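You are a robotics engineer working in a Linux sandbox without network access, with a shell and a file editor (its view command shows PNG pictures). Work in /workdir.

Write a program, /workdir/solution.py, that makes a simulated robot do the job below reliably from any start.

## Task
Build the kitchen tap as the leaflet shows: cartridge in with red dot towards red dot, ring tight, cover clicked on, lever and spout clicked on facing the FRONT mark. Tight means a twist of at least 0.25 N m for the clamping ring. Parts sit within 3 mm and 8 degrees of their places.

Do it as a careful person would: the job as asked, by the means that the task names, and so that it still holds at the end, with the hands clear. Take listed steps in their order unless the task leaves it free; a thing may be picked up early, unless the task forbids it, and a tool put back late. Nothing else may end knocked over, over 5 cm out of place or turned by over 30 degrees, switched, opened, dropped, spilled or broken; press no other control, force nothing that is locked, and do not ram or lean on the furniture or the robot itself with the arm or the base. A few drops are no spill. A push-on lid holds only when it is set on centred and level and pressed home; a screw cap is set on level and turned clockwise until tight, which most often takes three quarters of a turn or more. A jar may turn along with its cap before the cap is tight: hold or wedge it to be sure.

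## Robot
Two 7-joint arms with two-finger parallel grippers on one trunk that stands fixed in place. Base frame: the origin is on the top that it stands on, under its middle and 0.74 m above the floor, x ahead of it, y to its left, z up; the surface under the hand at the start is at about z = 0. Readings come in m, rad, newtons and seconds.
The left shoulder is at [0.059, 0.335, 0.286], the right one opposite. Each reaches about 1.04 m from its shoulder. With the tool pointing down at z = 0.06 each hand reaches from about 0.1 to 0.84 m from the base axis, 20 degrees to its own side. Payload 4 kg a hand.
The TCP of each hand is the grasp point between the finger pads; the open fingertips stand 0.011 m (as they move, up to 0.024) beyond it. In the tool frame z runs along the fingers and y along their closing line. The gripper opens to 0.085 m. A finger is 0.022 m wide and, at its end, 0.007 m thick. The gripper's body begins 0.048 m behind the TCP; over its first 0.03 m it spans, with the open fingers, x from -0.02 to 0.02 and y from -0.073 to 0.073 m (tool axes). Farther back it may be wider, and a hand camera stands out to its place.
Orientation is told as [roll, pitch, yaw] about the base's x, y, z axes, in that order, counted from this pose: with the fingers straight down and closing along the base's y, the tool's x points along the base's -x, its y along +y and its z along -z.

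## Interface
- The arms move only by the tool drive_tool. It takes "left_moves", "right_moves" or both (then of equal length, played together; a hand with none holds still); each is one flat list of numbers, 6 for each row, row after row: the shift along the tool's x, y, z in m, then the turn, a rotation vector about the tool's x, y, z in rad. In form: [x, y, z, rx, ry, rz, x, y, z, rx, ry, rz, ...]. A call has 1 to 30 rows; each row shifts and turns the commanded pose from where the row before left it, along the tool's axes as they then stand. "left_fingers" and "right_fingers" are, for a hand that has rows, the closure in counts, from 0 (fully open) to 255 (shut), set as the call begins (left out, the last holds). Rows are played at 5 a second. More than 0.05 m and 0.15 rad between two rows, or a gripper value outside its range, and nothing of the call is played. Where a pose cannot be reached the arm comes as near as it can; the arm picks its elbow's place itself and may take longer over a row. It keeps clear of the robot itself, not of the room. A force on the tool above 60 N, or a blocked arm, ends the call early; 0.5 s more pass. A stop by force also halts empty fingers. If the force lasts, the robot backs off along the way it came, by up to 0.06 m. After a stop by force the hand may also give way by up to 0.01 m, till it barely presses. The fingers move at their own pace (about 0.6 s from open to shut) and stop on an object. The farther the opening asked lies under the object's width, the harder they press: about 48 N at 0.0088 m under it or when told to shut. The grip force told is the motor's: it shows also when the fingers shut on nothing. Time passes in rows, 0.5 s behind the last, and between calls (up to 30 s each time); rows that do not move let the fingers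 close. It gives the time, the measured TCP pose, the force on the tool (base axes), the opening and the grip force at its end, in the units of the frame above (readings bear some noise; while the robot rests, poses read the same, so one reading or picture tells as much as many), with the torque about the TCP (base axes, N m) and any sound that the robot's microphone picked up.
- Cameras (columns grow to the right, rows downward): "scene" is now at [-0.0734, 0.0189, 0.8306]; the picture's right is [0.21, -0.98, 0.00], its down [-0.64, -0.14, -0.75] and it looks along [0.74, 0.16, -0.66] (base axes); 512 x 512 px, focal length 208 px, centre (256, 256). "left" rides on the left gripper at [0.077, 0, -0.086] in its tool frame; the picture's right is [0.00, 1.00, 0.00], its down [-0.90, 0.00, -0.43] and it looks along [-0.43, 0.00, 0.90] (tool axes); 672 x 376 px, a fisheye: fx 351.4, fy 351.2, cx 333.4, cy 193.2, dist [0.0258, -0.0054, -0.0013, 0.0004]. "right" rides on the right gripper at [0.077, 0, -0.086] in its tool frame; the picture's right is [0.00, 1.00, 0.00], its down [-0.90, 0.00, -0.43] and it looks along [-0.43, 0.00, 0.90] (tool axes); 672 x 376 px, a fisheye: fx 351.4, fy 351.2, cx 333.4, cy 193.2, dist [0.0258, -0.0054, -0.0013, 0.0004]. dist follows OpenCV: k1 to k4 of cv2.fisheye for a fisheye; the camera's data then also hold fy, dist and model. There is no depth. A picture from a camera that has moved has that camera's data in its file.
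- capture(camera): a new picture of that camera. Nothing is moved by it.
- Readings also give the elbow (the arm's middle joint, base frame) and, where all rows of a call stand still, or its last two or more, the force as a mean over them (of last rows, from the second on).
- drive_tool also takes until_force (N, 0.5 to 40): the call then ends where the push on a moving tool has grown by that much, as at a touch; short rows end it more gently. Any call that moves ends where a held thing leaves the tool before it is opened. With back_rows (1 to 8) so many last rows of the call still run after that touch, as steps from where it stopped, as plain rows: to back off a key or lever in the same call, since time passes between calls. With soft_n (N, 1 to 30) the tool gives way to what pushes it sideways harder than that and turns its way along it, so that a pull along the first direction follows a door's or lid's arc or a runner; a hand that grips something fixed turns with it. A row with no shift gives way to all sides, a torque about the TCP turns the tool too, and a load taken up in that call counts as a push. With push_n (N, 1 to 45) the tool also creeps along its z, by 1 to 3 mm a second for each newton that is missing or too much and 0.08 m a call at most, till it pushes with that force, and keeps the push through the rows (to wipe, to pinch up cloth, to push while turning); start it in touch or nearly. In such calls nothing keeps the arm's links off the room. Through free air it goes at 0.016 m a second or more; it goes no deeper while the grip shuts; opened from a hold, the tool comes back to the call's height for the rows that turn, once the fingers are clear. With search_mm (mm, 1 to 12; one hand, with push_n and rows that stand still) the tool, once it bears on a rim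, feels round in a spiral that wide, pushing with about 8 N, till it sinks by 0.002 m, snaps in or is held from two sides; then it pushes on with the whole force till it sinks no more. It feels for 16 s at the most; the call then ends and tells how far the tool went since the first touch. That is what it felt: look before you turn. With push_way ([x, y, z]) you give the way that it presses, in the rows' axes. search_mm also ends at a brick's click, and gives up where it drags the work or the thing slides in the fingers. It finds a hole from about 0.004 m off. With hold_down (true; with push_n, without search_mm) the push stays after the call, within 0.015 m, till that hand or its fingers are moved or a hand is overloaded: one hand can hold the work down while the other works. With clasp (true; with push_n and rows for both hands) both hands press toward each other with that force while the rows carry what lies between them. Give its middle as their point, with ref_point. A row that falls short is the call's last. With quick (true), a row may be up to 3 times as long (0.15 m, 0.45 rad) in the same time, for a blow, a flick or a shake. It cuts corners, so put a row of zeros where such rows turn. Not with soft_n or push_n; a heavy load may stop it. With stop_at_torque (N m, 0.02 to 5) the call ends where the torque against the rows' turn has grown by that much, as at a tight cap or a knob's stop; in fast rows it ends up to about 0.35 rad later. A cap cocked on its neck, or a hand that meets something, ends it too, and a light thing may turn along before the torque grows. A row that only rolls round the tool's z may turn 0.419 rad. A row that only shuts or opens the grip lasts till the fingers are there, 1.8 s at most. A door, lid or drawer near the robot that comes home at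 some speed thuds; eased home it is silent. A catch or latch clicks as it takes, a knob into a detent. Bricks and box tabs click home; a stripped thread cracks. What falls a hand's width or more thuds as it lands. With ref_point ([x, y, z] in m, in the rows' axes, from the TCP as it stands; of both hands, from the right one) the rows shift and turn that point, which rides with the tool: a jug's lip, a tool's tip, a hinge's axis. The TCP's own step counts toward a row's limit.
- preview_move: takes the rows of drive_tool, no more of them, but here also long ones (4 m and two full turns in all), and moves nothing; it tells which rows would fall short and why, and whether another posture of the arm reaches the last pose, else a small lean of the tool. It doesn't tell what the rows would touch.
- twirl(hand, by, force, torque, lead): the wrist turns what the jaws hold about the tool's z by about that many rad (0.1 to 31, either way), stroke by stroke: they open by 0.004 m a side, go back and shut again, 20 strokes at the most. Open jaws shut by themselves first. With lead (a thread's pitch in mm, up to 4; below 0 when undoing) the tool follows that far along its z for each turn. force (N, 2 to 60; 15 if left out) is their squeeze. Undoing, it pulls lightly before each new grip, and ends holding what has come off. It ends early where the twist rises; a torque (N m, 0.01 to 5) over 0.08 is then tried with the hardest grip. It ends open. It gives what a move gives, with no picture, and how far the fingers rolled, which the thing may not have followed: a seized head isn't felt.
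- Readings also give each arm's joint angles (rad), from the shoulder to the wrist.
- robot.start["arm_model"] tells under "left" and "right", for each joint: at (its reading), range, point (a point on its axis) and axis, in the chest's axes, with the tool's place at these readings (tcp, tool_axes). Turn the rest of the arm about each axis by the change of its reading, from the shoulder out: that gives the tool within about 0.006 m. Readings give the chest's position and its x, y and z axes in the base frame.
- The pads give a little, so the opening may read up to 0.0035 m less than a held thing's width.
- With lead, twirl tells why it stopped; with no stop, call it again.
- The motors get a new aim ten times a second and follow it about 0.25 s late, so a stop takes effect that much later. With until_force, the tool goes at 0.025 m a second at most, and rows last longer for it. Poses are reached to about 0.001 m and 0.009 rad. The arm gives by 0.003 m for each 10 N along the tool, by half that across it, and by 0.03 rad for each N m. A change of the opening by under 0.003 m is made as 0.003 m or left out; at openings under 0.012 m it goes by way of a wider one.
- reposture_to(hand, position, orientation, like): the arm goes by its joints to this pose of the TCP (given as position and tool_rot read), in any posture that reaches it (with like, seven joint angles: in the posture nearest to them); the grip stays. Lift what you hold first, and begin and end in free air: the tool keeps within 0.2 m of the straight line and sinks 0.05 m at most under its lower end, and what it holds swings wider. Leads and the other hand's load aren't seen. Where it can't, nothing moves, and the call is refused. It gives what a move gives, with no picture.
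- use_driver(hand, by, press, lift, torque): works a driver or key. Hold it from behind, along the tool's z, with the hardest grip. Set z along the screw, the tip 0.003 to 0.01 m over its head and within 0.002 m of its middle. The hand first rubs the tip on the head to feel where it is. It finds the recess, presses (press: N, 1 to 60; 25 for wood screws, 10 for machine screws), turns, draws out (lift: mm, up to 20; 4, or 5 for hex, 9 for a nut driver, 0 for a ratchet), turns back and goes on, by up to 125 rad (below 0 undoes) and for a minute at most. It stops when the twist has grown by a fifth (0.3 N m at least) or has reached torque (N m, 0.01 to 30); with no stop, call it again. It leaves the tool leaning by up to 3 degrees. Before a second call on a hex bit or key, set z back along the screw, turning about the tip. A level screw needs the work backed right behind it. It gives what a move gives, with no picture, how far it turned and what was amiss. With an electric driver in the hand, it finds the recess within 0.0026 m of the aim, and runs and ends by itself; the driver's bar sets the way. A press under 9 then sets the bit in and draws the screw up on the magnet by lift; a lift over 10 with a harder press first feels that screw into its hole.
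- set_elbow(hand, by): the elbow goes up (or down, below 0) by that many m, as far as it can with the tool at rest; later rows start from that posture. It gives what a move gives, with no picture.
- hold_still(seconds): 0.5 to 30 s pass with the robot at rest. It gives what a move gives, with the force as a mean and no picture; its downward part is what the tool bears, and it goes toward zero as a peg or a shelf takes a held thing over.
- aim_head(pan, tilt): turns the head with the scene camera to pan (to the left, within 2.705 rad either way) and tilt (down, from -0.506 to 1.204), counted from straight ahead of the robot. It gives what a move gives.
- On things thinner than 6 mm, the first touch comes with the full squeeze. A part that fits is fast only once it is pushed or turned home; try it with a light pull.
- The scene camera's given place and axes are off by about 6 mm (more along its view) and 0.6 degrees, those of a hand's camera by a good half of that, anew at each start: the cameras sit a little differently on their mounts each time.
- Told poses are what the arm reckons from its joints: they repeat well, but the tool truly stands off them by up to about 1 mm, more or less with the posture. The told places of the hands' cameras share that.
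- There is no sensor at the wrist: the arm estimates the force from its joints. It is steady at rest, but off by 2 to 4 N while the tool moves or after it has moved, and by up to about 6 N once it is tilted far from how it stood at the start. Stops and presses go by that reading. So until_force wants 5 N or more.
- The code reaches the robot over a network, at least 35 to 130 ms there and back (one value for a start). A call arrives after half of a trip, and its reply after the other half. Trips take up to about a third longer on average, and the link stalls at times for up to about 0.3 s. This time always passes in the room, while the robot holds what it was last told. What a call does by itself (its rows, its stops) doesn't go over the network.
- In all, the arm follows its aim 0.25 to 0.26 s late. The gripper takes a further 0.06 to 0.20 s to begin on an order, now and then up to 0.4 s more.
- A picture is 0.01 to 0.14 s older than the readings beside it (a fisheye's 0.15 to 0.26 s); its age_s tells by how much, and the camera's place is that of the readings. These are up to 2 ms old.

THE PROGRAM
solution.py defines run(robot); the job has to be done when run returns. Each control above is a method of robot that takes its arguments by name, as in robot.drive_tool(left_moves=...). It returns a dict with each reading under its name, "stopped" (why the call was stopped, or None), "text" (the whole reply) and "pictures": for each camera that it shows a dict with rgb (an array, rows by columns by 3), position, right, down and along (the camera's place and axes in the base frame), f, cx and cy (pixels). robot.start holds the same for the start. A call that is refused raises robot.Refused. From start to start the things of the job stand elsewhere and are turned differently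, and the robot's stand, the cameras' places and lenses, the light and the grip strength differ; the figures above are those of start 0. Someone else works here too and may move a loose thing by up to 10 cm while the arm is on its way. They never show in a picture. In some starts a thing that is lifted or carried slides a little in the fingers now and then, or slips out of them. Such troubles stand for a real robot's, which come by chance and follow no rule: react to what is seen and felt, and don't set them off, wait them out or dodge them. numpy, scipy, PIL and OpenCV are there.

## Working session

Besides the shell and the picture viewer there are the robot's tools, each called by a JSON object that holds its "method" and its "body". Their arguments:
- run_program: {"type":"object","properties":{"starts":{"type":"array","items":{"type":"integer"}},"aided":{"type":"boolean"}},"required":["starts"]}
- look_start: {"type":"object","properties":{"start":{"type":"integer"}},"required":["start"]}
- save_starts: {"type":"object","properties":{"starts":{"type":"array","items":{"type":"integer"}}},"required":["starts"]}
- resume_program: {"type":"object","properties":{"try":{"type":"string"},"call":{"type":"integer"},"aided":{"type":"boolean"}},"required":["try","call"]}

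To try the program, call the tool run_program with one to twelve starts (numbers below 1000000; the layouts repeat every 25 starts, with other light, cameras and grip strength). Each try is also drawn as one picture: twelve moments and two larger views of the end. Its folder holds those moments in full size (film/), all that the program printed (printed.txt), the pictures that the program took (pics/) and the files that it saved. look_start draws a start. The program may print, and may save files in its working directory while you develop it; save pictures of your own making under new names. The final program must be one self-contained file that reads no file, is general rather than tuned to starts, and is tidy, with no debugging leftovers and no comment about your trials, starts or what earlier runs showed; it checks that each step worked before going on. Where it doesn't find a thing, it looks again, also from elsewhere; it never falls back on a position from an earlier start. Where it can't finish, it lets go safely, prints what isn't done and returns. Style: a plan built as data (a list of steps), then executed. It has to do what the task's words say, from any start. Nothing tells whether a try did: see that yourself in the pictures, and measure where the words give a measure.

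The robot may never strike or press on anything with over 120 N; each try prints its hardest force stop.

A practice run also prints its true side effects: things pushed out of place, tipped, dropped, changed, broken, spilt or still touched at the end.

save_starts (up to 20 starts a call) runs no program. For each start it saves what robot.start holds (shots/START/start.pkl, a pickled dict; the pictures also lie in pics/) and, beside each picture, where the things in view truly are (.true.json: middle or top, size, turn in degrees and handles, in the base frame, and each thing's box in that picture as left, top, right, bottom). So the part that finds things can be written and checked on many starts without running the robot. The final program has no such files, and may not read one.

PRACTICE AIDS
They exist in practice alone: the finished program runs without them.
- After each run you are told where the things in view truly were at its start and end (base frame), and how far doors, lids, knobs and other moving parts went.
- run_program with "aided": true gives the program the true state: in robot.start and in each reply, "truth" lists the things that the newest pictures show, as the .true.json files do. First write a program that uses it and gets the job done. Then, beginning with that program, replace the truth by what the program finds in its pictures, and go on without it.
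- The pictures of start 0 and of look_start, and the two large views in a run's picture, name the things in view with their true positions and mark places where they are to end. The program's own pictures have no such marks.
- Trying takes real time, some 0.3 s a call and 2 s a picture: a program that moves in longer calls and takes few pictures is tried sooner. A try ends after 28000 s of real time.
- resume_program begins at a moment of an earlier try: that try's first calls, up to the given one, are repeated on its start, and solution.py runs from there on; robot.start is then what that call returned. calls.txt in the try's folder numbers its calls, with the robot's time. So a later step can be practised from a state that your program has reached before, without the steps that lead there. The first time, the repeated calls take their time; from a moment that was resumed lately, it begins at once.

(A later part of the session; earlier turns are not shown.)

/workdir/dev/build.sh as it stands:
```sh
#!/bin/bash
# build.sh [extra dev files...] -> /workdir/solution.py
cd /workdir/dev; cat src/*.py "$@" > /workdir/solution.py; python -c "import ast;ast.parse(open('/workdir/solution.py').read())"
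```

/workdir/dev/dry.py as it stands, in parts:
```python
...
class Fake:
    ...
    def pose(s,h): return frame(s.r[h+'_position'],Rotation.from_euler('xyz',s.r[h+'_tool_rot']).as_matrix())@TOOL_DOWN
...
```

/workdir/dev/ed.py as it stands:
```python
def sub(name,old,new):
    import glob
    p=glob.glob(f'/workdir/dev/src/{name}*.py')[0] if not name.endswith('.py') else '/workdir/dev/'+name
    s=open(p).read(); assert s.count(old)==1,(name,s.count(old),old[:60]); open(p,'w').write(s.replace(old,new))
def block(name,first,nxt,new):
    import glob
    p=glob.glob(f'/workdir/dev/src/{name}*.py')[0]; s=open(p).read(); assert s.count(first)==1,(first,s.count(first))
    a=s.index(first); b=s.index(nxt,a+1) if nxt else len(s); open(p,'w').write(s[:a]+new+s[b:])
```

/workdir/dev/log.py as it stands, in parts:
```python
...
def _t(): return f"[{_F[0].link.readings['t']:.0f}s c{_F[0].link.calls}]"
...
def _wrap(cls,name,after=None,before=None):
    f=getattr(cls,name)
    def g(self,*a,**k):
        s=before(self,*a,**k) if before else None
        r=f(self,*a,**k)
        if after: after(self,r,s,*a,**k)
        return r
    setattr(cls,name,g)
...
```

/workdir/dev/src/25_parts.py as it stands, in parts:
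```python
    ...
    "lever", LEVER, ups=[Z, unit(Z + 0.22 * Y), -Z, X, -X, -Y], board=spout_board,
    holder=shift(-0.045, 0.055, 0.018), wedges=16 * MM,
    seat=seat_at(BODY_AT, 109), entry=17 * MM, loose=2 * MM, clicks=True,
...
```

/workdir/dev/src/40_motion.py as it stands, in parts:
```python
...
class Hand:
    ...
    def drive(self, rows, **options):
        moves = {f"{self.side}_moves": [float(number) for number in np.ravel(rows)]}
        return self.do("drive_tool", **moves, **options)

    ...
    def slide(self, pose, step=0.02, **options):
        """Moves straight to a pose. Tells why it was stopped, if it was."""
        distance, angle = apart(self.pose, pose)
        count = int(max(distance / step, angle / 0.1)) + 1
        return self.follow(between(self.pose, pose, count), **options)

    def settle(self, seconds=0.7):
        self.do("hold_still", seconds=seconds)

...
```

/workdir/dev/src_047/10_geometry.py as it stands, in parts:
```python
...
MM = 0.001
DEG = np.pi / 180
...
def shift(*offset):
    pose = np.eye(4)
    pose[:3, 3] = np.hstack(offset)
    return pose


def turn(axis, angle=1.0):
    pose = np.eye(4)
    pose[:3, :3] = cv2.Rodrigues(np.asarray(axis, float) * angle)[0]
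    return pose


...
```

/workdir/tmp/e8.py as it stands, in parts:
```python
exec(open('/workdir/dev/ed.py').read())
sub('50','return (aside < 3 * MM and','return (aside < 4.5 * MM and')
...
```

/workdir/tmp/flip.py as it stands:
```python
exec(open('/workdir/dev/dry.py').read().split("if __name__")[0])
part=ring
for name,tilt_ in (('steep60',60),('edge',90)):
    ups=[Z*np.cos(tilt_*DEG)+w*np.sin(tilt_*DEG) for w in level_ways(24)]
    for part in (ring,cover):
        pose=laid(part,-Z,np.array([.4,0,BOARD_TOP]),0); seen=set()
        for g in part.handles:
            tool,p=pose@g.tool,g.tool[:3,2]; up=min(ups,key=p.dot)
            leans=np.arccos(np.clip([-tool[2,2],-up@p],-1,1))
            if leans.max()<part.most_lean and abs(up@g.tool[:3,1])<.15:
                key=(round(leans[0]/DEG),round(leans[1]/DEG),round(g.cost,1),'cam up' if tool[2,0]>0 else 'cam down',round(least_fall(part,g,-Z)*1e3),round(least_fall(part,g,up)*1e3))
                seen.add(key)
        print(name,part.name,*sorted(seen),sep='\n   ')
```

View /workdir/tmp/a.png

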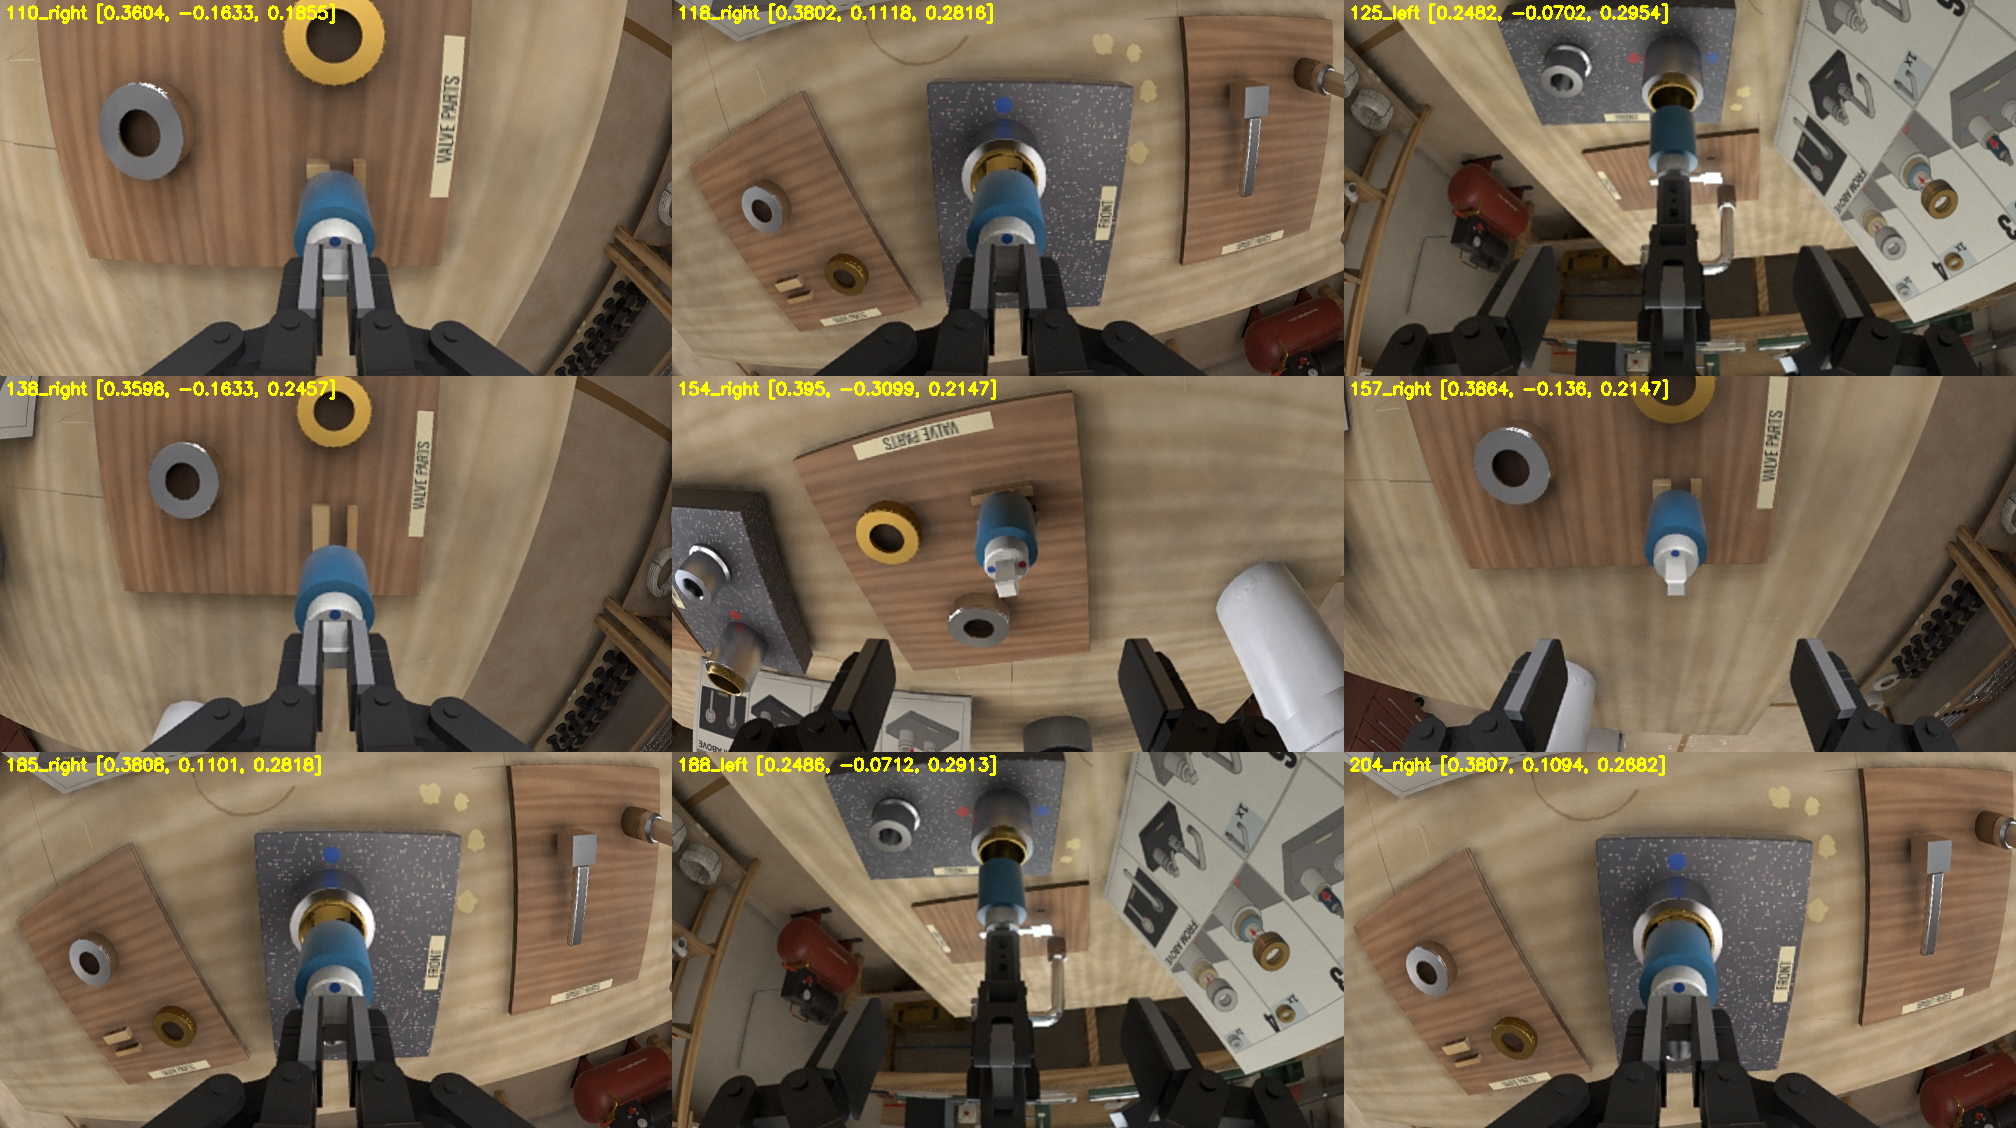

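```bash
cd /workdir && cat dev/dry.py; cat dev/dryall.sh; cat dev/flip.py
```

```text
# offline stand-in: kinematics + oracle vision, to test planning.  usage: dry.py layouts [drop part] [seeds]
exec(open('/workdir/dev/lib.py').read())
import traceback,copy
np.seterr(all='ignore')
def true_world(n):
    t=layout(n); W={}
    W[slab]=shift(t['tap slab']['centre'][:2],0)@turn(Z,t['tap slab']['yaw']*DEG)
    for b in BOARDS: W[b]=shift(t[b.name]['centre'][:2],0)@turn(Z,t[b.name]['yaw']*DEG)
    x=t['tap leaflet']; W[leaflet]=shift(x['centre'][:2],0)@turn(Z,x['yaw']*DEG)@shift(0,.0005,0)
    for p in PARTS: W[p]=tpose(t,NAMES[p.name])
    W[spout]=W[spout_board]@spout.holder
    x=t['tap cartridge']
    if x['tilt']>10:
        W[cartridge]=pickle.load(open('/workdir/tmp/lying.pkl','rb'))[n%25]
    return W
class Fake:
    class Refused(Exception): pass
    def __init__(s,n,drop=None,seed=0):
        s.start=pickle.load(open(f'/workdir/shots/{n}/start.pkl','rb')); s.r=dict(s.start); s.W=true_world(n); s.held={}; s.calls=0; s.warn=[]
        s.arm={k:Arm(s.start,k) for k in('left','right')}; s.drop=drop; s.rng=np.random.default_rng(seed); s.fast=set(); s.dropped=None; s.moves=s.flips=0; s.dev=np.zeros(2)
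    def pose(s,h): return frame(s.r[h+'_position'],Rotation.from_euler('xyz',s.r[h+'_tool_rot']).as_matrix())@TOOL_DOWN
    def put(s,h,P,q):
        s.r[h+'_position']=P[:3,3].copy(); s.r[h+'_tool_rot']=Rotation.from_matrix((P@TOOL_DOWN)[:3,:3]).as_euler('xyz'); s.r[h+'_joint angles']=np.array(q)
        if h in s.held: s.W[s.held[h][0]]=P@s.held[h][1]
    def reply(s,stopped=None,text=''):
        s.calls+=1; s.r=dict(s.r,stopped=stopped,text=text,t=s.r['t']+3); return s.r
    def bodies(s,*wo): return {t:t.shape.at(P) for t,P in s.W.items() if t not in wo}
    def check(s,h,P,what):
        part=s.held.get(h,(None,))[0]; pts=carry(P,np.vstack([finger_points(round(s.r[h+'_finger_gap']+.002,4),.01),WRIST.skin(.03)]))
        for t,b in list(s.bodies(part,getattr(s,'ghost',None)).items())+[(None,TABLE)]:
            d=b.nearness(pts,.003).min()
            if d<-.0007 and not(t in PARTS and t.clicks and d>-.004): s.note(f'HIT hand {what} {t and t.name} {d*1e3:.0f}')
            if part is not None:
                d=b.nearness(part.shape.at(P@s.held[h][1]).skin(.006),.003).min()
                near=apart(P@s.held[h][1],s.W[slab]@part.seat@np.eye(4))[0]<.04 or t is part.board
                if d<-.003 and not near: s.note(f'HIT {part.name} {what} {t and t.name} {d*1e3:.0f}')
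    def note(s,x):
        x+=' in '+'/'.join([f.name for f in traceback.extract_stack() if f.filename.endswith(('60_lookout.py','70_fitter.py'))][-2:])
        if x not in s.warn: s.warn.append(x)
    def reposture_to(s,hand,position,orientation,like):
        P=frame(position,Rotation.from_euler('xyz',orientation).as_matrix())@TOOL_DOWN
        q0=np.array(s.r[hand+'_joint angles']); way=s.arm[hand].forward(np.linspace(q0,like,8))[0]; s.moves+=1
        s.flips+=like[1]<0 or like[5]<0
        if hand in s.held:
            straight=between(way[0],way[-1],7); dev=np.max([apart(a,b) for a,b in zip(way[1:],straight)],axis=0); s.dev=np.maximum(s.dev,dev)
            if (q0*like)[[1,5]].min()<0 or dev[1]>1: s.note('refused'); raise s.Refused('no way')
            way=[way[0],*straight]
        for T in way[1:-1]: s.check(hand,T,'reposture')
        s.put(hand,P,like); s.check(hand,P,'reposture')
        if hand in s.held and s.held[hand][0] is s.drop: s.fall(hand)
        return s.reply()
    def fall(s,h):
        part,_=s.held.pop(h); s.drop=None; s.r[h+'_finger_gap']=0.; a=s.W[part][:3,3]; b=true_world_cache[part][:3,3]
        for _ in range(1000):
            up=part.ups[s.rng.integers(len(part.ups))]
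            if (part is lever or part is spout) and up[2]==1 or part.is_round and (up[0]==1 and s.rng.random()<.7 or up[2]==1): continue
            f=s.rng.random(); xy=(a*f+b*(1-f))[:2]+s.rng.normal(0,.04,2)
            for floor in(0,BOARD_TOP,SLAB_TOP):
                P=laid(part,up,np.r_[xy,floor],s.rng.random()*6.28); sk=part.shape.at(P).skin(.004); O=[TABLE,*s.bodies(part).values()]
                if clearance(sk,O)>-.0008 and clearance(np.r_[part.shape.at(P).middle[:2],floor][None],O)<.0015:
                    s.W[part]=P; s.dropped=f'{part.name} up{np.round(up,1)} {pstr(P)}'; return
    def drive_tool(s,left_moves=None,right_moves=None,left_fingers=None,right_fingers=None,push_n=None,**k):
        h='left' if left_moves else 'right'; rows=np.reshape(left_moves or right_moves,(-1,6)); f=left_fingers if left_moves else right_fingers
        P=s.pose(h); A=s.arm[h]; q=np.array(s.r[h+'_joint angles']); text=''
        if f is not None:
            gap=.085*(1-f/255)
            if h in s.held and gap>s.r[h+'_finger_gap']+.002:
                part,_=s.held.pop(h)
                if part is lever and tilt(s.W[part])<.1 and s.W[part][2,3]<.016:
                    s.W[part]=laid(part,part.ups[1],np.r_[part.shape.at(s.W[part]).middle[:2],BOARD_TOP],heading(s.W[part]))
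            elif gap<s.r[h+'_finger_gap'] and not getattr(s,'ghost',None):
                for part in PARTS:
                    L=carry(inverse(P),part.shape.at(s.W[part]).skin(.002)); tip=finger_reach(.03)
                    L=L[(abs(L[:,0])<.011)&(L[:,2]<tip)&(L[:,2]>tip-.037)&(abs(L[:,1])<s.r[h+'_finger_gap']/2)]
                    if len(L) and np.ptp(L[:,1])>gap and part not in s.fast: gap=np.ptp(L[:,1]); s.held[h]=(part,inverse(P)@s.W[part]); break
            s.r[h+'_finger_gap']=gap
        for row in rows:
            if not row.any(): continue
            P0=P; P=P@untwist(row); goal=A.forward(q[None])[0][0]@untwist(row)
            for _ in range(3):
                F=A.forward(np.vstack([q,q+np.eye(7)*1e-4]))[0]; J=np.array([twist(inverse(F[0])@G) for G in F[1:]]).T/1e-4
                q=q+np.linalg.pinv(J,1e-3)@twist(inverse(F[0])@goal)
            if (q<A.low).any() or (q>A.high).any(): s.note(f'LIMIT {h} joint {np.flatnonzero((q<A.low)|(q>A.high))+1}')
            s.put(h,P,q); s.check(h,P,'slide')
        s.r[h+'_ft_force']=np.array([0,0,push_n or 0.])
        if push_n and push_n>15:
            for part in PARTS:
                seat=s.W[slab]@part.seat; off=(inverse(seat)@s.W[part])[:3,3]
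                if part not in s.fast and np.hypot(*off[:2])<.002 and off[2]<part.entry:
                    if h in s.held: s.put(h,shift(0,0,-off[2])@P,q)
                    else: s.W[part]=shift(0,0,-off[2])@s.W[part]
                    if part.clicks: text='heard: snap'; s.fast.add(part)
                    elif push_n>25: s.fast.add(part)
        return s.reply(text=text)
    def twirl(s,**k): s.W[ring]=s.W[slab]@ring.seat; s.fast.add(ring); return s.reply('torque asked for')
    def hold_still(s,**k): return s.reply()
    def aim_head(s,**k): return s.reply()
    def capture(s,camera):
        p=dict(s.start['pictures'][camera]); p['rgb']=np.zeros((8,8,3))
        if camera!='scene': p['position']=carry(s.pose(camera),(.077,0,-.086))
        return {'pictures':{camera:p}}
R=[None]
def truth_for(body):
    if body.known is BOARD.known: return min((R[0].W[b] for b in BOARDS),key=lambda P:apart(P,body.pose)[0])
    for t,P in R[0].W.items():
        if t.shape.known is body.known: return P
def _fit(self,body,give,pivot=None,reaches=None):
    P=truth_for(body)
    t=[t for t in R[0].W if t.shape.known is body.known]
    if t and t[0].is_round: P=min((P@turn(Z,a) for a in [heading(inverse(P)@body.pose)]),key=lambda Q:apart(Q,body.pose)[1])
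    return body.at(P) if apart(P,body.pose)[0]<.012 else body
def _support(self,body):
    if body.known is PEGS.known: return float(apart(body.pose,R[0].W[spout_board])[0]<.01)
    return .5*(apart(truth_for(body),body.pose)[0]<.002)
def _cand(self,thing,views,centre,half,cell=0,leaning=False):
    Ps=[R[0].W[b] for b in BOARDS] if thing is any_board else [R[0].W[thing]]
    Ps=sorted(Ps,key=lambda P:np.linalg.norm(P[:2,3]-centre[:2]))
    return [(.5,thing.shape.at(P)) for P in Ps if np.abs(thing.shape.at(P).middle-centre)[:2].max()<half]
Sight.fit=_fit; Sight.support=Sight.edge_support=_support; Bench.candidates=_cand; calibrate=lambda *a:True; balance_colours=lambda *a:None
_aim=Fitter.aim
def aim(self,in_doubt=False):
    _aim(self,in_doubt or (SIDE and self.held_height()<.05))
Fitter.aim=aim
_side=Lookout.side_view
def side(self):
    h=self.hand; v=_side(self); _took.append('side:'+('none' if v is None else f'{np.degrees(np.arcsin(abs(unit((v.eye-h.held.middle)*(1,1,0))@h.pose[:3,0]))):.0f}')); return v
Lookout.side_view=side
import os; SIDE=bool(os.environ.get('SIDE'))
FULL=list(PLAN); PRE=[]
_ts=Fitter.take_stock
def ts(self):
    _ts(self)
    for p in PRE: self.bench.places[p]=self.bench.seat(p); self.bench.fitted.append(p)
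Fitter.take_stock=ts
_took=[]
_take=Fitter.take
def take(self,hand,part,holds):
    r=_take(self,hand,part,holds); _took.append(f'{part.name[:3]}:{self.hand.side[0]}{tilt(self.hand.pose@TOOL_DOWN)/DEG:.0f}' if r else 'noway'); return r
_shove=Fitter.shove
def shove(self,part):
    f=R[0]; f.ghost=part; P=self.bench.places[part]
    try: _shove(self,part)
    finally: f.ghost=None
    f.W[part]=self.bench.places[part]; _took.append(f'SHOVE{apart(P,f.W[part])[0]*1e3:.0f}/{tilt(self.hand.pose@TOOL_DOWN)/DEG:.0f}')
Fitter.shove=shove
Fitter.take=take
def dry(n,drop=None,seed=0):
    global true_world_cache
    R[0]=f=Fake(n,drop,seed+100*n); true_world_cache=dict(f.W); _took.clear(); t=time.process_time(); out=[]
    globals()['print']=lambda *a:out.append(' '.join(map(str,a)))
    try:
        if drop is not None:
            k=PARTS.index(drop); PLAN[:]=FULL[k:k+1]
            for p in PARTS[:k]: f.W[p]=f.W[slab]@p.seat; f.fast.add(p)
            PRE[:]=PARTS[:k]; f.fast|=set(PARTS[k+1:])
        run(f)
    except Exception: out.append(traceback.format_exc())
    del globals()['print']
    bad=[o for o in out if not o.startswith('Done')]; bad=[f'{o} x{bad.count(o)}' for o in dict.fromkeys(bad) if not o.startswith('NOT')]+[o for o in bad if o.startswith('NOT')][:1]
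    print(n,seed,'OK ' if len(f.fast)==5 else 'FAIL',f'{f.calls}c {f.moves}m {f.flips}f dev {f.dev[0]*1e3:.0f}/{f.dev[1]/DEG:.0f} {time.process_time()-t:.0f}s',' '.join(_took),f.dropped or '',*['\n     '+b for b in bad+f.warn],flush=True)
if __name__=='__main__':
    for n in eval(sys.argv[1]):
        for seed in range(int(sys.argv[3]) if len(sys.argv)>3 else 1): dry(n,eval(sys.argv[2]) if len(sys.argv)>2 else None,seed)
#!/bin/bash
# dryall.sh tag seeds parts...
cd /workdir; export OMP_NUM_THREADS=1; t=$1; n=$2; shift; shift
for p in "$@"; do
  python dev/dry.py "range(0,25,2)" $p $n > tmp/${t}_${p}_0.txt & python dev/dry.py "range(1,25,2)" $p $n > tmp/${t}_${p}_1.txt; wait
done

# ---- dev: lays each disc upside down first and shoves lying parts, to rehearse the recovery
_perform=perform; _SEEN=set()
def _lay(f,part,ups):
    f.find(part); pose=f.bench.places[part]
    for hand in f.hands_for(pose[:3,3]):
        for hold in itertools.islice(f.holds(hand,part,pose,part.handles,ups),6):
            rests=[r for r in itertools.islice(f.rests(hand,part,hold.grip,hold.up,pose[:3,3]),30) if any(any(f.holds(h,part,r,part.handles,[-Z])) for h in f.hands) or len(ups)==1][:4]
            if rests and f.take(hand,part,[hold]):
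                f.lift(); f.set_down(rests); print(_t(),'laid',part.name,_p(f.bench.places[part])); return
def perform(f,step):
    part=step.part
    if part not in _SEEN:
        _SEEN.add(part)
        if part.is_round:
            _lay(f,part,level_ways(24)); _lay(f,part,[-Z])
        f.find(part)
        if part is not spout and tilt(f.bench.places[part])>8*DEG:
            was=f.bench.places[part]; f.shove(part); hoped=f.bench.places[part]; f.find(part)
            print(_t(),'shoved',_p(was),'->',_p(f.bench.places[part]),'hoped',_p(hoped))
    _perform(f,step)
def _ex(self,r,s,part,guess):
    x=_TRUE.get(_NAMES[part.name]); _note('  examine',part.name,r,'middle',(self.bench.body(part).middle*1e3).round() if r else '','true',x and (x['centre'],x['yaw'],x['tilt']))
_wrap(Lookout,'examine',_ex)
```

```bash
cd /workdir && python - <<'E'
exec(open('/workdir/dev/ed.py').read())
sub('25','wedges=16 * MM','wedges=20 * MM')
E
export OMP_NUM_THREADS=1; (python dev/dry.py "range(0,25,2)" > tmp/d0.txt & python dev/dry.py "range(1,25,2)" > tmp/d1.txt; wait); cat tmp/d0.txt tmp/d1.txt | cut -c1-170
cat > dev/jam.py <<'E'

# ---- dev: the first lift of the lever is made askew and without rocking, to rehearse the check
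_rock=Hand.rock_up; _N=[0]
def _rock_up(self,height):
    _N[0]+=1
    if _N[0]>1: return _rock(self,height)
    self.drive(np.r_[0,0,0,0,0,-2.5*DEG])
    self.slide(self.pose@turn(X,-1.5*DEG)@shift(0,0,-0.03),0.015)
Hand.rock_up=_rock_up
def _hb(self,r,s,gripped):
    x=_TRUE.get('spout parts board'); print(_t(),'holds board',self.hand.load.part.name,r,x and (x['centre'],x['yaw'],x['tilt']))
_wrap(Fitter,'holds_board',_hb)
E
dev/build.sh log.py jam.py
```

```text
0 0 OK  272c 84m 0f dev 8/1 10s car:r0 cla:r0 cov:r0 lev:l17 spo:l3 spo:l0 
2 0 OK  275c 85m 0f dev 9/2 9s car:r0 cla:r0 cov:r0 lev:l2 spo:l3 spo:l0 
4 0 OK  279c 89m 0f dev 10/3 10s car:r0 cla:r0 cov:r0 lev:l2 spo:l3 spo:l0 
6 0 OK  305c 99m 0f dev 8/2 11s car:r28 car:l0 cla:r0 cov:r0 lev:l2 spo:l3 spo:l0 
8 0 OK  279c 92m 0f dev 9/2 11s car:r0 cla:r0 cov:r0 lev:l11 spo:l3 spo:l0 
10 0 OK  281c 93m 0f dev 10/2 11s car:l0 cla:r0 cov:r0 lev:l11 spo:l3 spo:l0 
12 0 OK  273c 83m 0f dev 9/3 10s car:r0 cla:r0 cov:r0 lev:l2 spo:l3 spo:l0 
14 0 OK  279c 90m 0f dev 9/4 12s car:r0 cla:r0 cov:r0 lev:l2 spo:l3 spo:l0 
16 0 OK  282c 92m 0f dev 10/1 11s car:r0 cla:r0 cov:r0 lev:l2 spo:l3 spo:l0 
18 0 OK  274c 86m 0f dev 10/2 10s car:r0 cla:r0 cov:r0 lev:l11 spo:l3 spo:l0 
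20 0 OK  282c 92m 0f dev 10/2 10s car:r0 cla:r0 cov:r0 lev:l2 spo:l3 spo:l0 
22 0 OK  276c 86m 0f dev 9/3 10s car:r0 cla:r0 cov:r0 lev:l2 spo:l3 spo:l0 
24 0 OK  275c 85m 0f dev 7/1 11s car:r0 cla:r0 cov:r0 lev:l2 spo:l3 spo:l0 
1 0 OK  273c 83m 0f dev 6/2 10s car:r0 cla:r0 cov:l0 lev:l2 spo:l3 spo:l0 
3 0 OK  277c 89m 0f dev 9/3 11s car:r0 cla:r0 cov:r0 lev:l13 spo:l3 spo:l0 
5 0 OK  274c 84m 0f dev 8/2 9s car:r0 cla:r0 cov:r0 lev:l2 spo:l3 spo:l0 
7 0 OK  294c 89m 0f dev 10/3 11s car:r0 cla:r0 cov:r0 lev:l11 lev:l12 spo:l3 spo:l0 
9 0 OK  271c 81m 0f dev 10/1 10s car:r0 cla:r0 cov:r0 lev:l2 spo:l3 spo:l0 
11 0 OK  276c 86m 0f dev 10/3 10s car:r0 cla:r0 cov:r0 lev:l2 spo:l3 spo:l0 
13 0 OK  275c 85m 0f dev 9/2 10s car:r0 cla:r0 cov:r0 lev:l2 spo:l3 spo:l0 
15 0 OK  270c 80m 0f dev 10/2 9s car:r0 cla:r0 cov:r0 lev:l2 spo:l3 spo:l0 
17 0 OK  292c 87m 0f dev 9/2 10s car:r0 cla:r0 cov:r0 lev:l11 lev:l12 spo:l3 spo:l0 
19 0 OK  274c 84m 0f dev 8/2 10s car:r0 cla:r0 cov:r0 lev:l2 spo:l3 spo:l0 
21 0 OK  279c 89m 0f dev 10/3 10s car:r0 cla:r0 cov:r0 lev:l2 spo:l3 spo:l0 
23 0 OK  303c 96m 0f dev 8/4 11s car:r45 car:l0 cla:r0 cov:r0 lev:l2 spo:l3 spo:l0 
```

{"method": "run_program", "body": {"starts": [430,426,421], "aided": true}}

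```text
start 430: the program ran to its end; ended at 1003 s after 520 calls; force stops 0; side effects: none; picture: runs/051_start430/film.png
truly, at the start (base frame, m): tap slab middle [0.469, 0.031, 0.047], turned -50.0 degrees; tap cartridge middle [0.285, -0.221, 0.052], turned 42.0 degrees; clamping ring middle [0.347, -0.165, 0.016], turned 42.0 degrees; tap cover middle [0.269, -0.126, 0.018], turned -14.0 degrees; tap lever middle [0.617, 0.186, 0.029], turned 52.0 degrees; tap spout middle [0.682, 0.25, 0.08], turned 52.0 degrees; tap leaflet middle [0.314, 0.246, 0.133], turned 46.0 degrees; spout parts board middle [0.658, 0.212, 0.018], turned 52.0 degrees; valve parts board middle [0.279, -0.152, 0.009], turned 42.0 degrees
truly, at the end (base frame, m): tap slab middle [0.469, 0.031, 0.047], turned -50.0 degrees; tap cover middle [0.518, 0.004, 0.095], turned -35.0 degrees; tap lever middle [0.488, -0.021, 0.121], turned -50.0 degrees; tap spout middle [0.406, 0.04, 0.116], turned -49.0 degrees; tap leaflet middle [0.314, 0.246, 0.133], turned 46.0 degrees
Done: cartridge in, red dot towards red dot
Done: clamping ring tight
Done: cover clicked on
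[708s c368] holds board lever False ([0.657, 0.216, 0.018], 54.0, 0)
Done: lever clicked on, facing FRONT
[856s c445] holds board spout False ([0.658, 0.216, 0.018], 54.0, 0)
Done: spout clicked in, facing FRONT
[1003s c520] cpu 187s

start 426: the program ran to its end; ended at 982 s after 509 calls; force stops 0; side effects: none; picture: runs/051_start426/film.png
truly, at the start (base frame, m): tap slab middle [0.462, 0.017, 0.047], turned -58.0 degrees; tap cartridge middle [0.277, -0.245, 0.052], turned 41.0 degrees; clamping ring middle [0.34, -0.19, 0.016], turned 41.0 degrees; tap cover middle [0.237, -0.162, 0.018], turned -54.0 degrees; tap lever middle [0.582, 0.171, 0.029], turned 42.0 degrees; tap spout middle [0.656, 0.223, 0.08], turned 42.0 degrees; tap leaflet middle [0.339, 0.255, 0.133], turned 43.0 degrees; spout parts board middle [0.626, 0.189, 0.018], turned 42.0 degrees; valve parts board middle [0.272, -0.176, 0.009], turned 41.0 degrees
truly, at the end (base frame, m): tap slab middle [0.462, 0.017, 0.047], turned -58.0 degrees; tap cartridge middle [0.507, -0.017, 0.088], turned -58.0 degrees; tap cover middle [0.507, -0.017, 0.095], turned -21.0 degrees; tap lever middle [0.474, -0.037, 0.121], turned -59.0 degrees; tap spout middle [0.401, 0.037, 0.116], turned -59.0 degrees; tap leaflet middle [0.339, 0.255, 0.133], turned 43.0 degrees
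Done: cartridge in, red dot towards red dot
Done: clamping ring tight
Done: cover clicked on
[731s c369] holds board lever False ([0.627, 0.192, 0.018], 44.0, 0)
Done: lever clicked on, facing FRONT
[856s c440] holds board spout False ([0.626, 0.192, 0.018], 44.0, 0)
Done: spout clicked in, facing FRONT
[982s c509] cpu 167s

start 421: the program ran to its end; ended at 1111 s after 550 calls; force stops 0; side effects: none; picture: runs/051_start421/film.png
truly, at the start (base frame, m): tap slab middle [0.46, 0.032, 0.047], turned -8.0 degrees; tap cartridge middle [0.306, -0.262, 0.052], turned 110.0 degrees; clamping ring middle [0.351, -0.176, 0.016], turned 57.0 degrees; tap cover middle [0.244, -0.156, 0.018], turned 57.0 degrees; tap lever middle [0.625, 0.215, 0.029], turned 41.0 degrees; tap spout middle [0.701, 0.265, 0.08], turned 41.0 degrees; tap leaflet middle [0.366, 0.286, 0.133], turned 46.0 degrees; valve parts board middle [0.282, -0.181, 0.009], turned 57.0 degrees; spout parts board middle [0.67, 0.232, 0.018], turned 41.0 degrees
truly, at the end (base frame, m): tap slab middle [0.46, 0.032, 0.047], turned -8.0 degrees; tap cover middle [0.514, 0.045, 0.095], turned 111.0 degrees; tap lever middle [0.509, 0.006, 0.121], turned -7.0 degrees; tap spout middle [0.408, -0.004, 0.116], turned -7.0 degrees; tap leaflet middle [0.366, 0.286, 0.133], turned 46.0 degrees
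Done: cartridge in, red dot towards red dot
Done: clamping ring tight
Setback: the cover is no longer where it was
[591s c277]
Done: cover clicked on
[810s c395] holds board lever False ([0.67, 0.234, 0.018], 42.0, 0)
Done: lever clicked on, facing FRONT
[939s c467] holds board spout False ([0.669, 0.234, 0.018], 42.0, 0)
Done: spout clicked in, facing FRONT
[1111s c550] cpu 196s
```

```bash
cd /workdir && grep -n -E "seen cover|took lever|cand lever|seen lever" runs/051_start430/log.txt | head; sed -n 330,345p runs/051_start430/calls.txt | tr '\n' ';'
python - <<'E'
s=open('/workdir/dev/jam.py').read()
s=s.replace('''    self.drive(np.r_[0,0,0,0,0,-2.5*DEG])
    self.slide(self.pose@turn(X,-1.5*DEG)@shift(0,0,-0.03),0.015)
''','''    self.drive(np.r_[0,0,0,-2*DEG,0,0],ref_point=[0,0,0.02]); self.settle()
    self.slide(shift(0,0,0.02)@self.pose,0.002)
''')
open('/workdir/dev/jam.py','w').write(s)
E
```

```text
13:[171s c67] cand lever 11.4s 0.40 (585.9,211.0,19.3) y52.4 t2.0 0.23 (583.0,212.7,18.6) y133.6 t11.9
67:[647s c337] seen cover [-0.1 -0.1 0.6 0.3 0.4 29.9]
68:[676s c346] cand lever 6.9s 0.57 (585.5,210.9,19.7) y52.6 t2.1 0.23 (561.7,235.0,9.2) y52.3 t0.4
69:[704s c363] took lever left gap 26.1 lean 2 hover-fit [0.0 0.2 -0.2 -0.0 0.2 -0.1] 4 holds
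83:[802s c420] cand lever 6.0s 0.52 (516.5,5.2,110.6) y-49.9 t1.3 0.20 (443.2,-18.3,56.2) y115.8 t173.3
84:[802s c420] seen lever [-0.0 -0.2 0.3 0.3 0.5 0.2]
330 629.6 s drive_tool;331 636.2 s reposture_to;332 637.4 s drive_tool;333 638.7 s hold_still;334 638.7 s capture;335 645.7 s reposture_to;336 647.0 s hold_still;337 647.0 s capture;338 658.5 s reposture_to;339 663.9 s reposture_to;340 665.1 s hold_still;341 665.2 s capture;342 666.7 s reposture_to;343 673.4 s reposture_to;344 674.7 s reposture_to;345 676.0 s hold_still;
```

```bash
cd /workdir && STEPS=1 OMP_NUM_THREADS=1 python dev/mkresume.py 051_start430 337 3 jam.py; tail -22 solution.py | cut -c1-160
```

```text
Fitter.take_stock=_stock
del PLAN[:_S['k']]
del PLAN[1:]
_run2=run
class _R:
    def __init__(s,robot):
        s.robot=robot; r=robot.hold_still(seconds=.5)
        s.start=dict(r,arm_model=_S['am'],pictures={c:robot.capture(camera=c)['pictures'][c] for c in('left','right')})
    def __getattr__(s,n): return getattr(s.robot,n)
def run(robot): _run2(_R(robot))

# ---- dev: the first lift of the lever is made askew and without rocking, to rehearse the check
_rock=Hand.rock_up; _N=[0]
def _rock_up(self,height):
    _N[0]+=1
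    if _N[0]>1: return _rock(self,height)
    self.drive(np.r_[0,0,0,-2*DEG,0,0],ref_point=[0,0,0.02]); self.settle()
    self.slide(shift(0,0,0.02)@self.pose,0.002)
Hand.rock_up=_rock_up
def _hb(self,r,s,gripped):
    x=_TRUE.get('spout parts board'); print(_t(),'holds board',self.hand.load.part.name,r,x and (x['centre'],x['yaw'],x['tilt']))
_wrap(Fitter,'holds_board',_hb)
```

{"method": "resume_program", "body": {"try": "051_start430", "call": 337, "aided": true}}

```text
start 430: the program ran to its end; ended at 890 s after 127 calls; force stops 0; side effects: none; picture: runs/052_start430/film.png
truly, at the start (base frame, m): tap slab middle [0.469, 0.031, 0.047], turned -50.0 degrees; tap cartridge middle [0.285, -0.221, 0.052], turned 42.0 degrees; clamping ring middle [0.347, -0.165, 0.016], turned 42.0 degrees; tap cover middle [0.269, -0.126, 0.018], turned -14.0 degrees; tap lever middle [0.617, 0.186, 0.029], turned 52.0 degrees; tap spout middle [0.682, 0.25, 0.08], turned 52.0 degrees; tap leaflet middle [0.314, 0.246, 0.133], turned 46.0 degrees; spout parts board middle [0.658, 0.212, 0.018], turned 52.0 degrees; valve parts board middle [0.279, -0.152, 0.009], turned 42.0 degrees
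truly, at the end (base frame, m): tap slab middle [0.469, 0.031, 0.047], turned -50.0 degrees; tap cover middle [0.518, 0.004, 0.095], turned -35.0 degrees; tap lever middle [0.488, -0.021, 0.121], turned -50.0 degrees; tap spout middle [0.68, 0.248, 0.08], turned 50.0 degrees; tap leaflet middle [0.314, 0.246, 0.133], turned 46.0 degrees
[709s c33] holds board lever True ([0.657, 0.212, 0.072], 53.0, 4)
Setback: the lever sticks in its holder
[715s c36]
[780s c70] holds board lever False ([0.659, 0.211, 0.018], 52.0, 0)
Done: lever clicked on, facing FRONT
[890s c124] cpu 39s
```

```bash
cd /workdir && dev/build.sh && md5sum solution.py && awk 'length>100' solution.py | wc -l; python -m pyflakes solution.py 2>&1 | head; diff dev/solution_047.py solution.py; grep -n -i -E "start[ _]?[0-9]|trial|debug|open\(|pickle|truth|print\(" solution.py; cp solution.py dev/solution_053.py; rm -rf dev/src_053; cp -r dev/src dev/src_053
```

```text
664979b1fe185f3186ea272c55ba5fd3  solution.py
0
python3.13: No module named pyflakes
514a515
>     wedges: float = 0           # for how far it may wedge as it leaves that holder
560c561
<     holder=shift(-0.045, 0.055, 0.018),
---
>     holder=shift(-0.045, 0.055, 0.018), wedges=20 * MM,
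590a592
> FAR_REACHES = (14, 10, *REACHES)
1226,1230c1228,1230
<     def slide(self, pose, step=0.02, **options):
<         """Moves straight to a pose. Tells why it was stopped, if it was."""
<         distance, angle = apart(self.pose, pose)
<         poses = [self.pose, *between(self.pose, pose, int(max(distance / step, angle / 0.1)) + 1)]
<         rows = [twist(inverse(first) @ second) for first, second in zip(poses, poses[1:])]
---
>     def follow(self, poses, **options):
>         """Moves through poses, one row for each. Tells why it was stopped, if it was."""
>         rows = [twist(inverse(first) @ second) for first, second in zip([self.pose, *poses], poses)]
1236a1237,1242
>     def slide(self, pose, step=0.02, **options):
>         """Moves straight to a pose. Tells why it was stopped, if it was."""
>         distance, angle = apart(self.pose, pose)
>         count = int(max(distance / step, angle / 0.1)) + 1
>         return self.follow(between(self.pose, pose, count), **options)
> 
1242a1249,1254
>     def rock_up(self, height):
>         """Rises slowly and rocks the load from side to side about its foot."""
>         foot = frame(self.held.pose[:3, 3], self.pose)
>         self.follow([shift(0, 0, rise) @ foot @ turn(X, lean * DEG) @ inverse(foot) @ self.pose
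>                      for rise, lean in zip(spread(0, height, MM), itertools.cycle((2, 0, -2, 0)))])
> 
1457a1470,1473
>     def is_in_holder(self, part, pose):
>         return (part.holder is not None and tilt(pose) < 7 * DEG
>                 and apart(pose, self.places[part.board] @ part.holder)[0] < 0.04)
> 
1496c1512
<         bodies += [sight.fit(seed, give, reaches=(14, 10, *REACHES)) for seed in seeds[:9]]
---
>         bodies += [sight.fit(seed, give, reaches=FAR_REACHES) for seed in seeds[:9]]
1942a1959,1969
>     def holds_board(self, gripped):
>         """Whether the held part has taken its board along since the tool had a pose."""
>         hand, board, foot = self.hand, self.hand.load.part.board, self.hand.held.pose
>         sight = self.bench.sight([self.look()], board, more=[hand.held])
>         lying = self.bench.body(board)
>         raised = inverse(foot) @ hand.pose @ inverse(gripped) @ lying.pose
>         hanging = sight.best_fit([lying.at(foot @ turn(sag, DEG) @ raised)
>                                   for sag in grid((-4, 0, 4), (-4, 0, 4), [0])], LOOSE_GIVE, foot)
>         lying = sight.fit(lying, FLAT_GIVE, reaches=FAR_REACHES)
>         return sight.edge_support(hanging) > max(PLAIN, sight.edge_support(lying))
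> 
1944,1945c1971,1980
<         del self.bench.places[self.hand.load.part]
<         self.hand.rise(HOVER)
---
>         """Raises the held part, and makes sure that it has come free of its holder."""
>         hand, part, gripped = self.hand, self.hand.load.part, self.hand.pose
>         was_in_holder = self.bench.is_in_holder(part, self.bench.places.pop(part))
>         if was_in_holder and part.wedges:
>             hand.rock_up(part.wedges)
>         hand.slide(shift(0, 0, HOVER) @ gripped)
>         if was_in_holder and self.holds_board(gripped):
>             hand.slide(gripped, 0.004, until_force=GUARD)
>             self.let_go()
>             raise Setback(f"the {part.name} sticks in its holder")
2313:            print(f"Setback: {setback}")
2332:            print(f"Done: {left_to_do.pop(0).goal}")
2335:        print(f"NOT done: {step.goal}")
```

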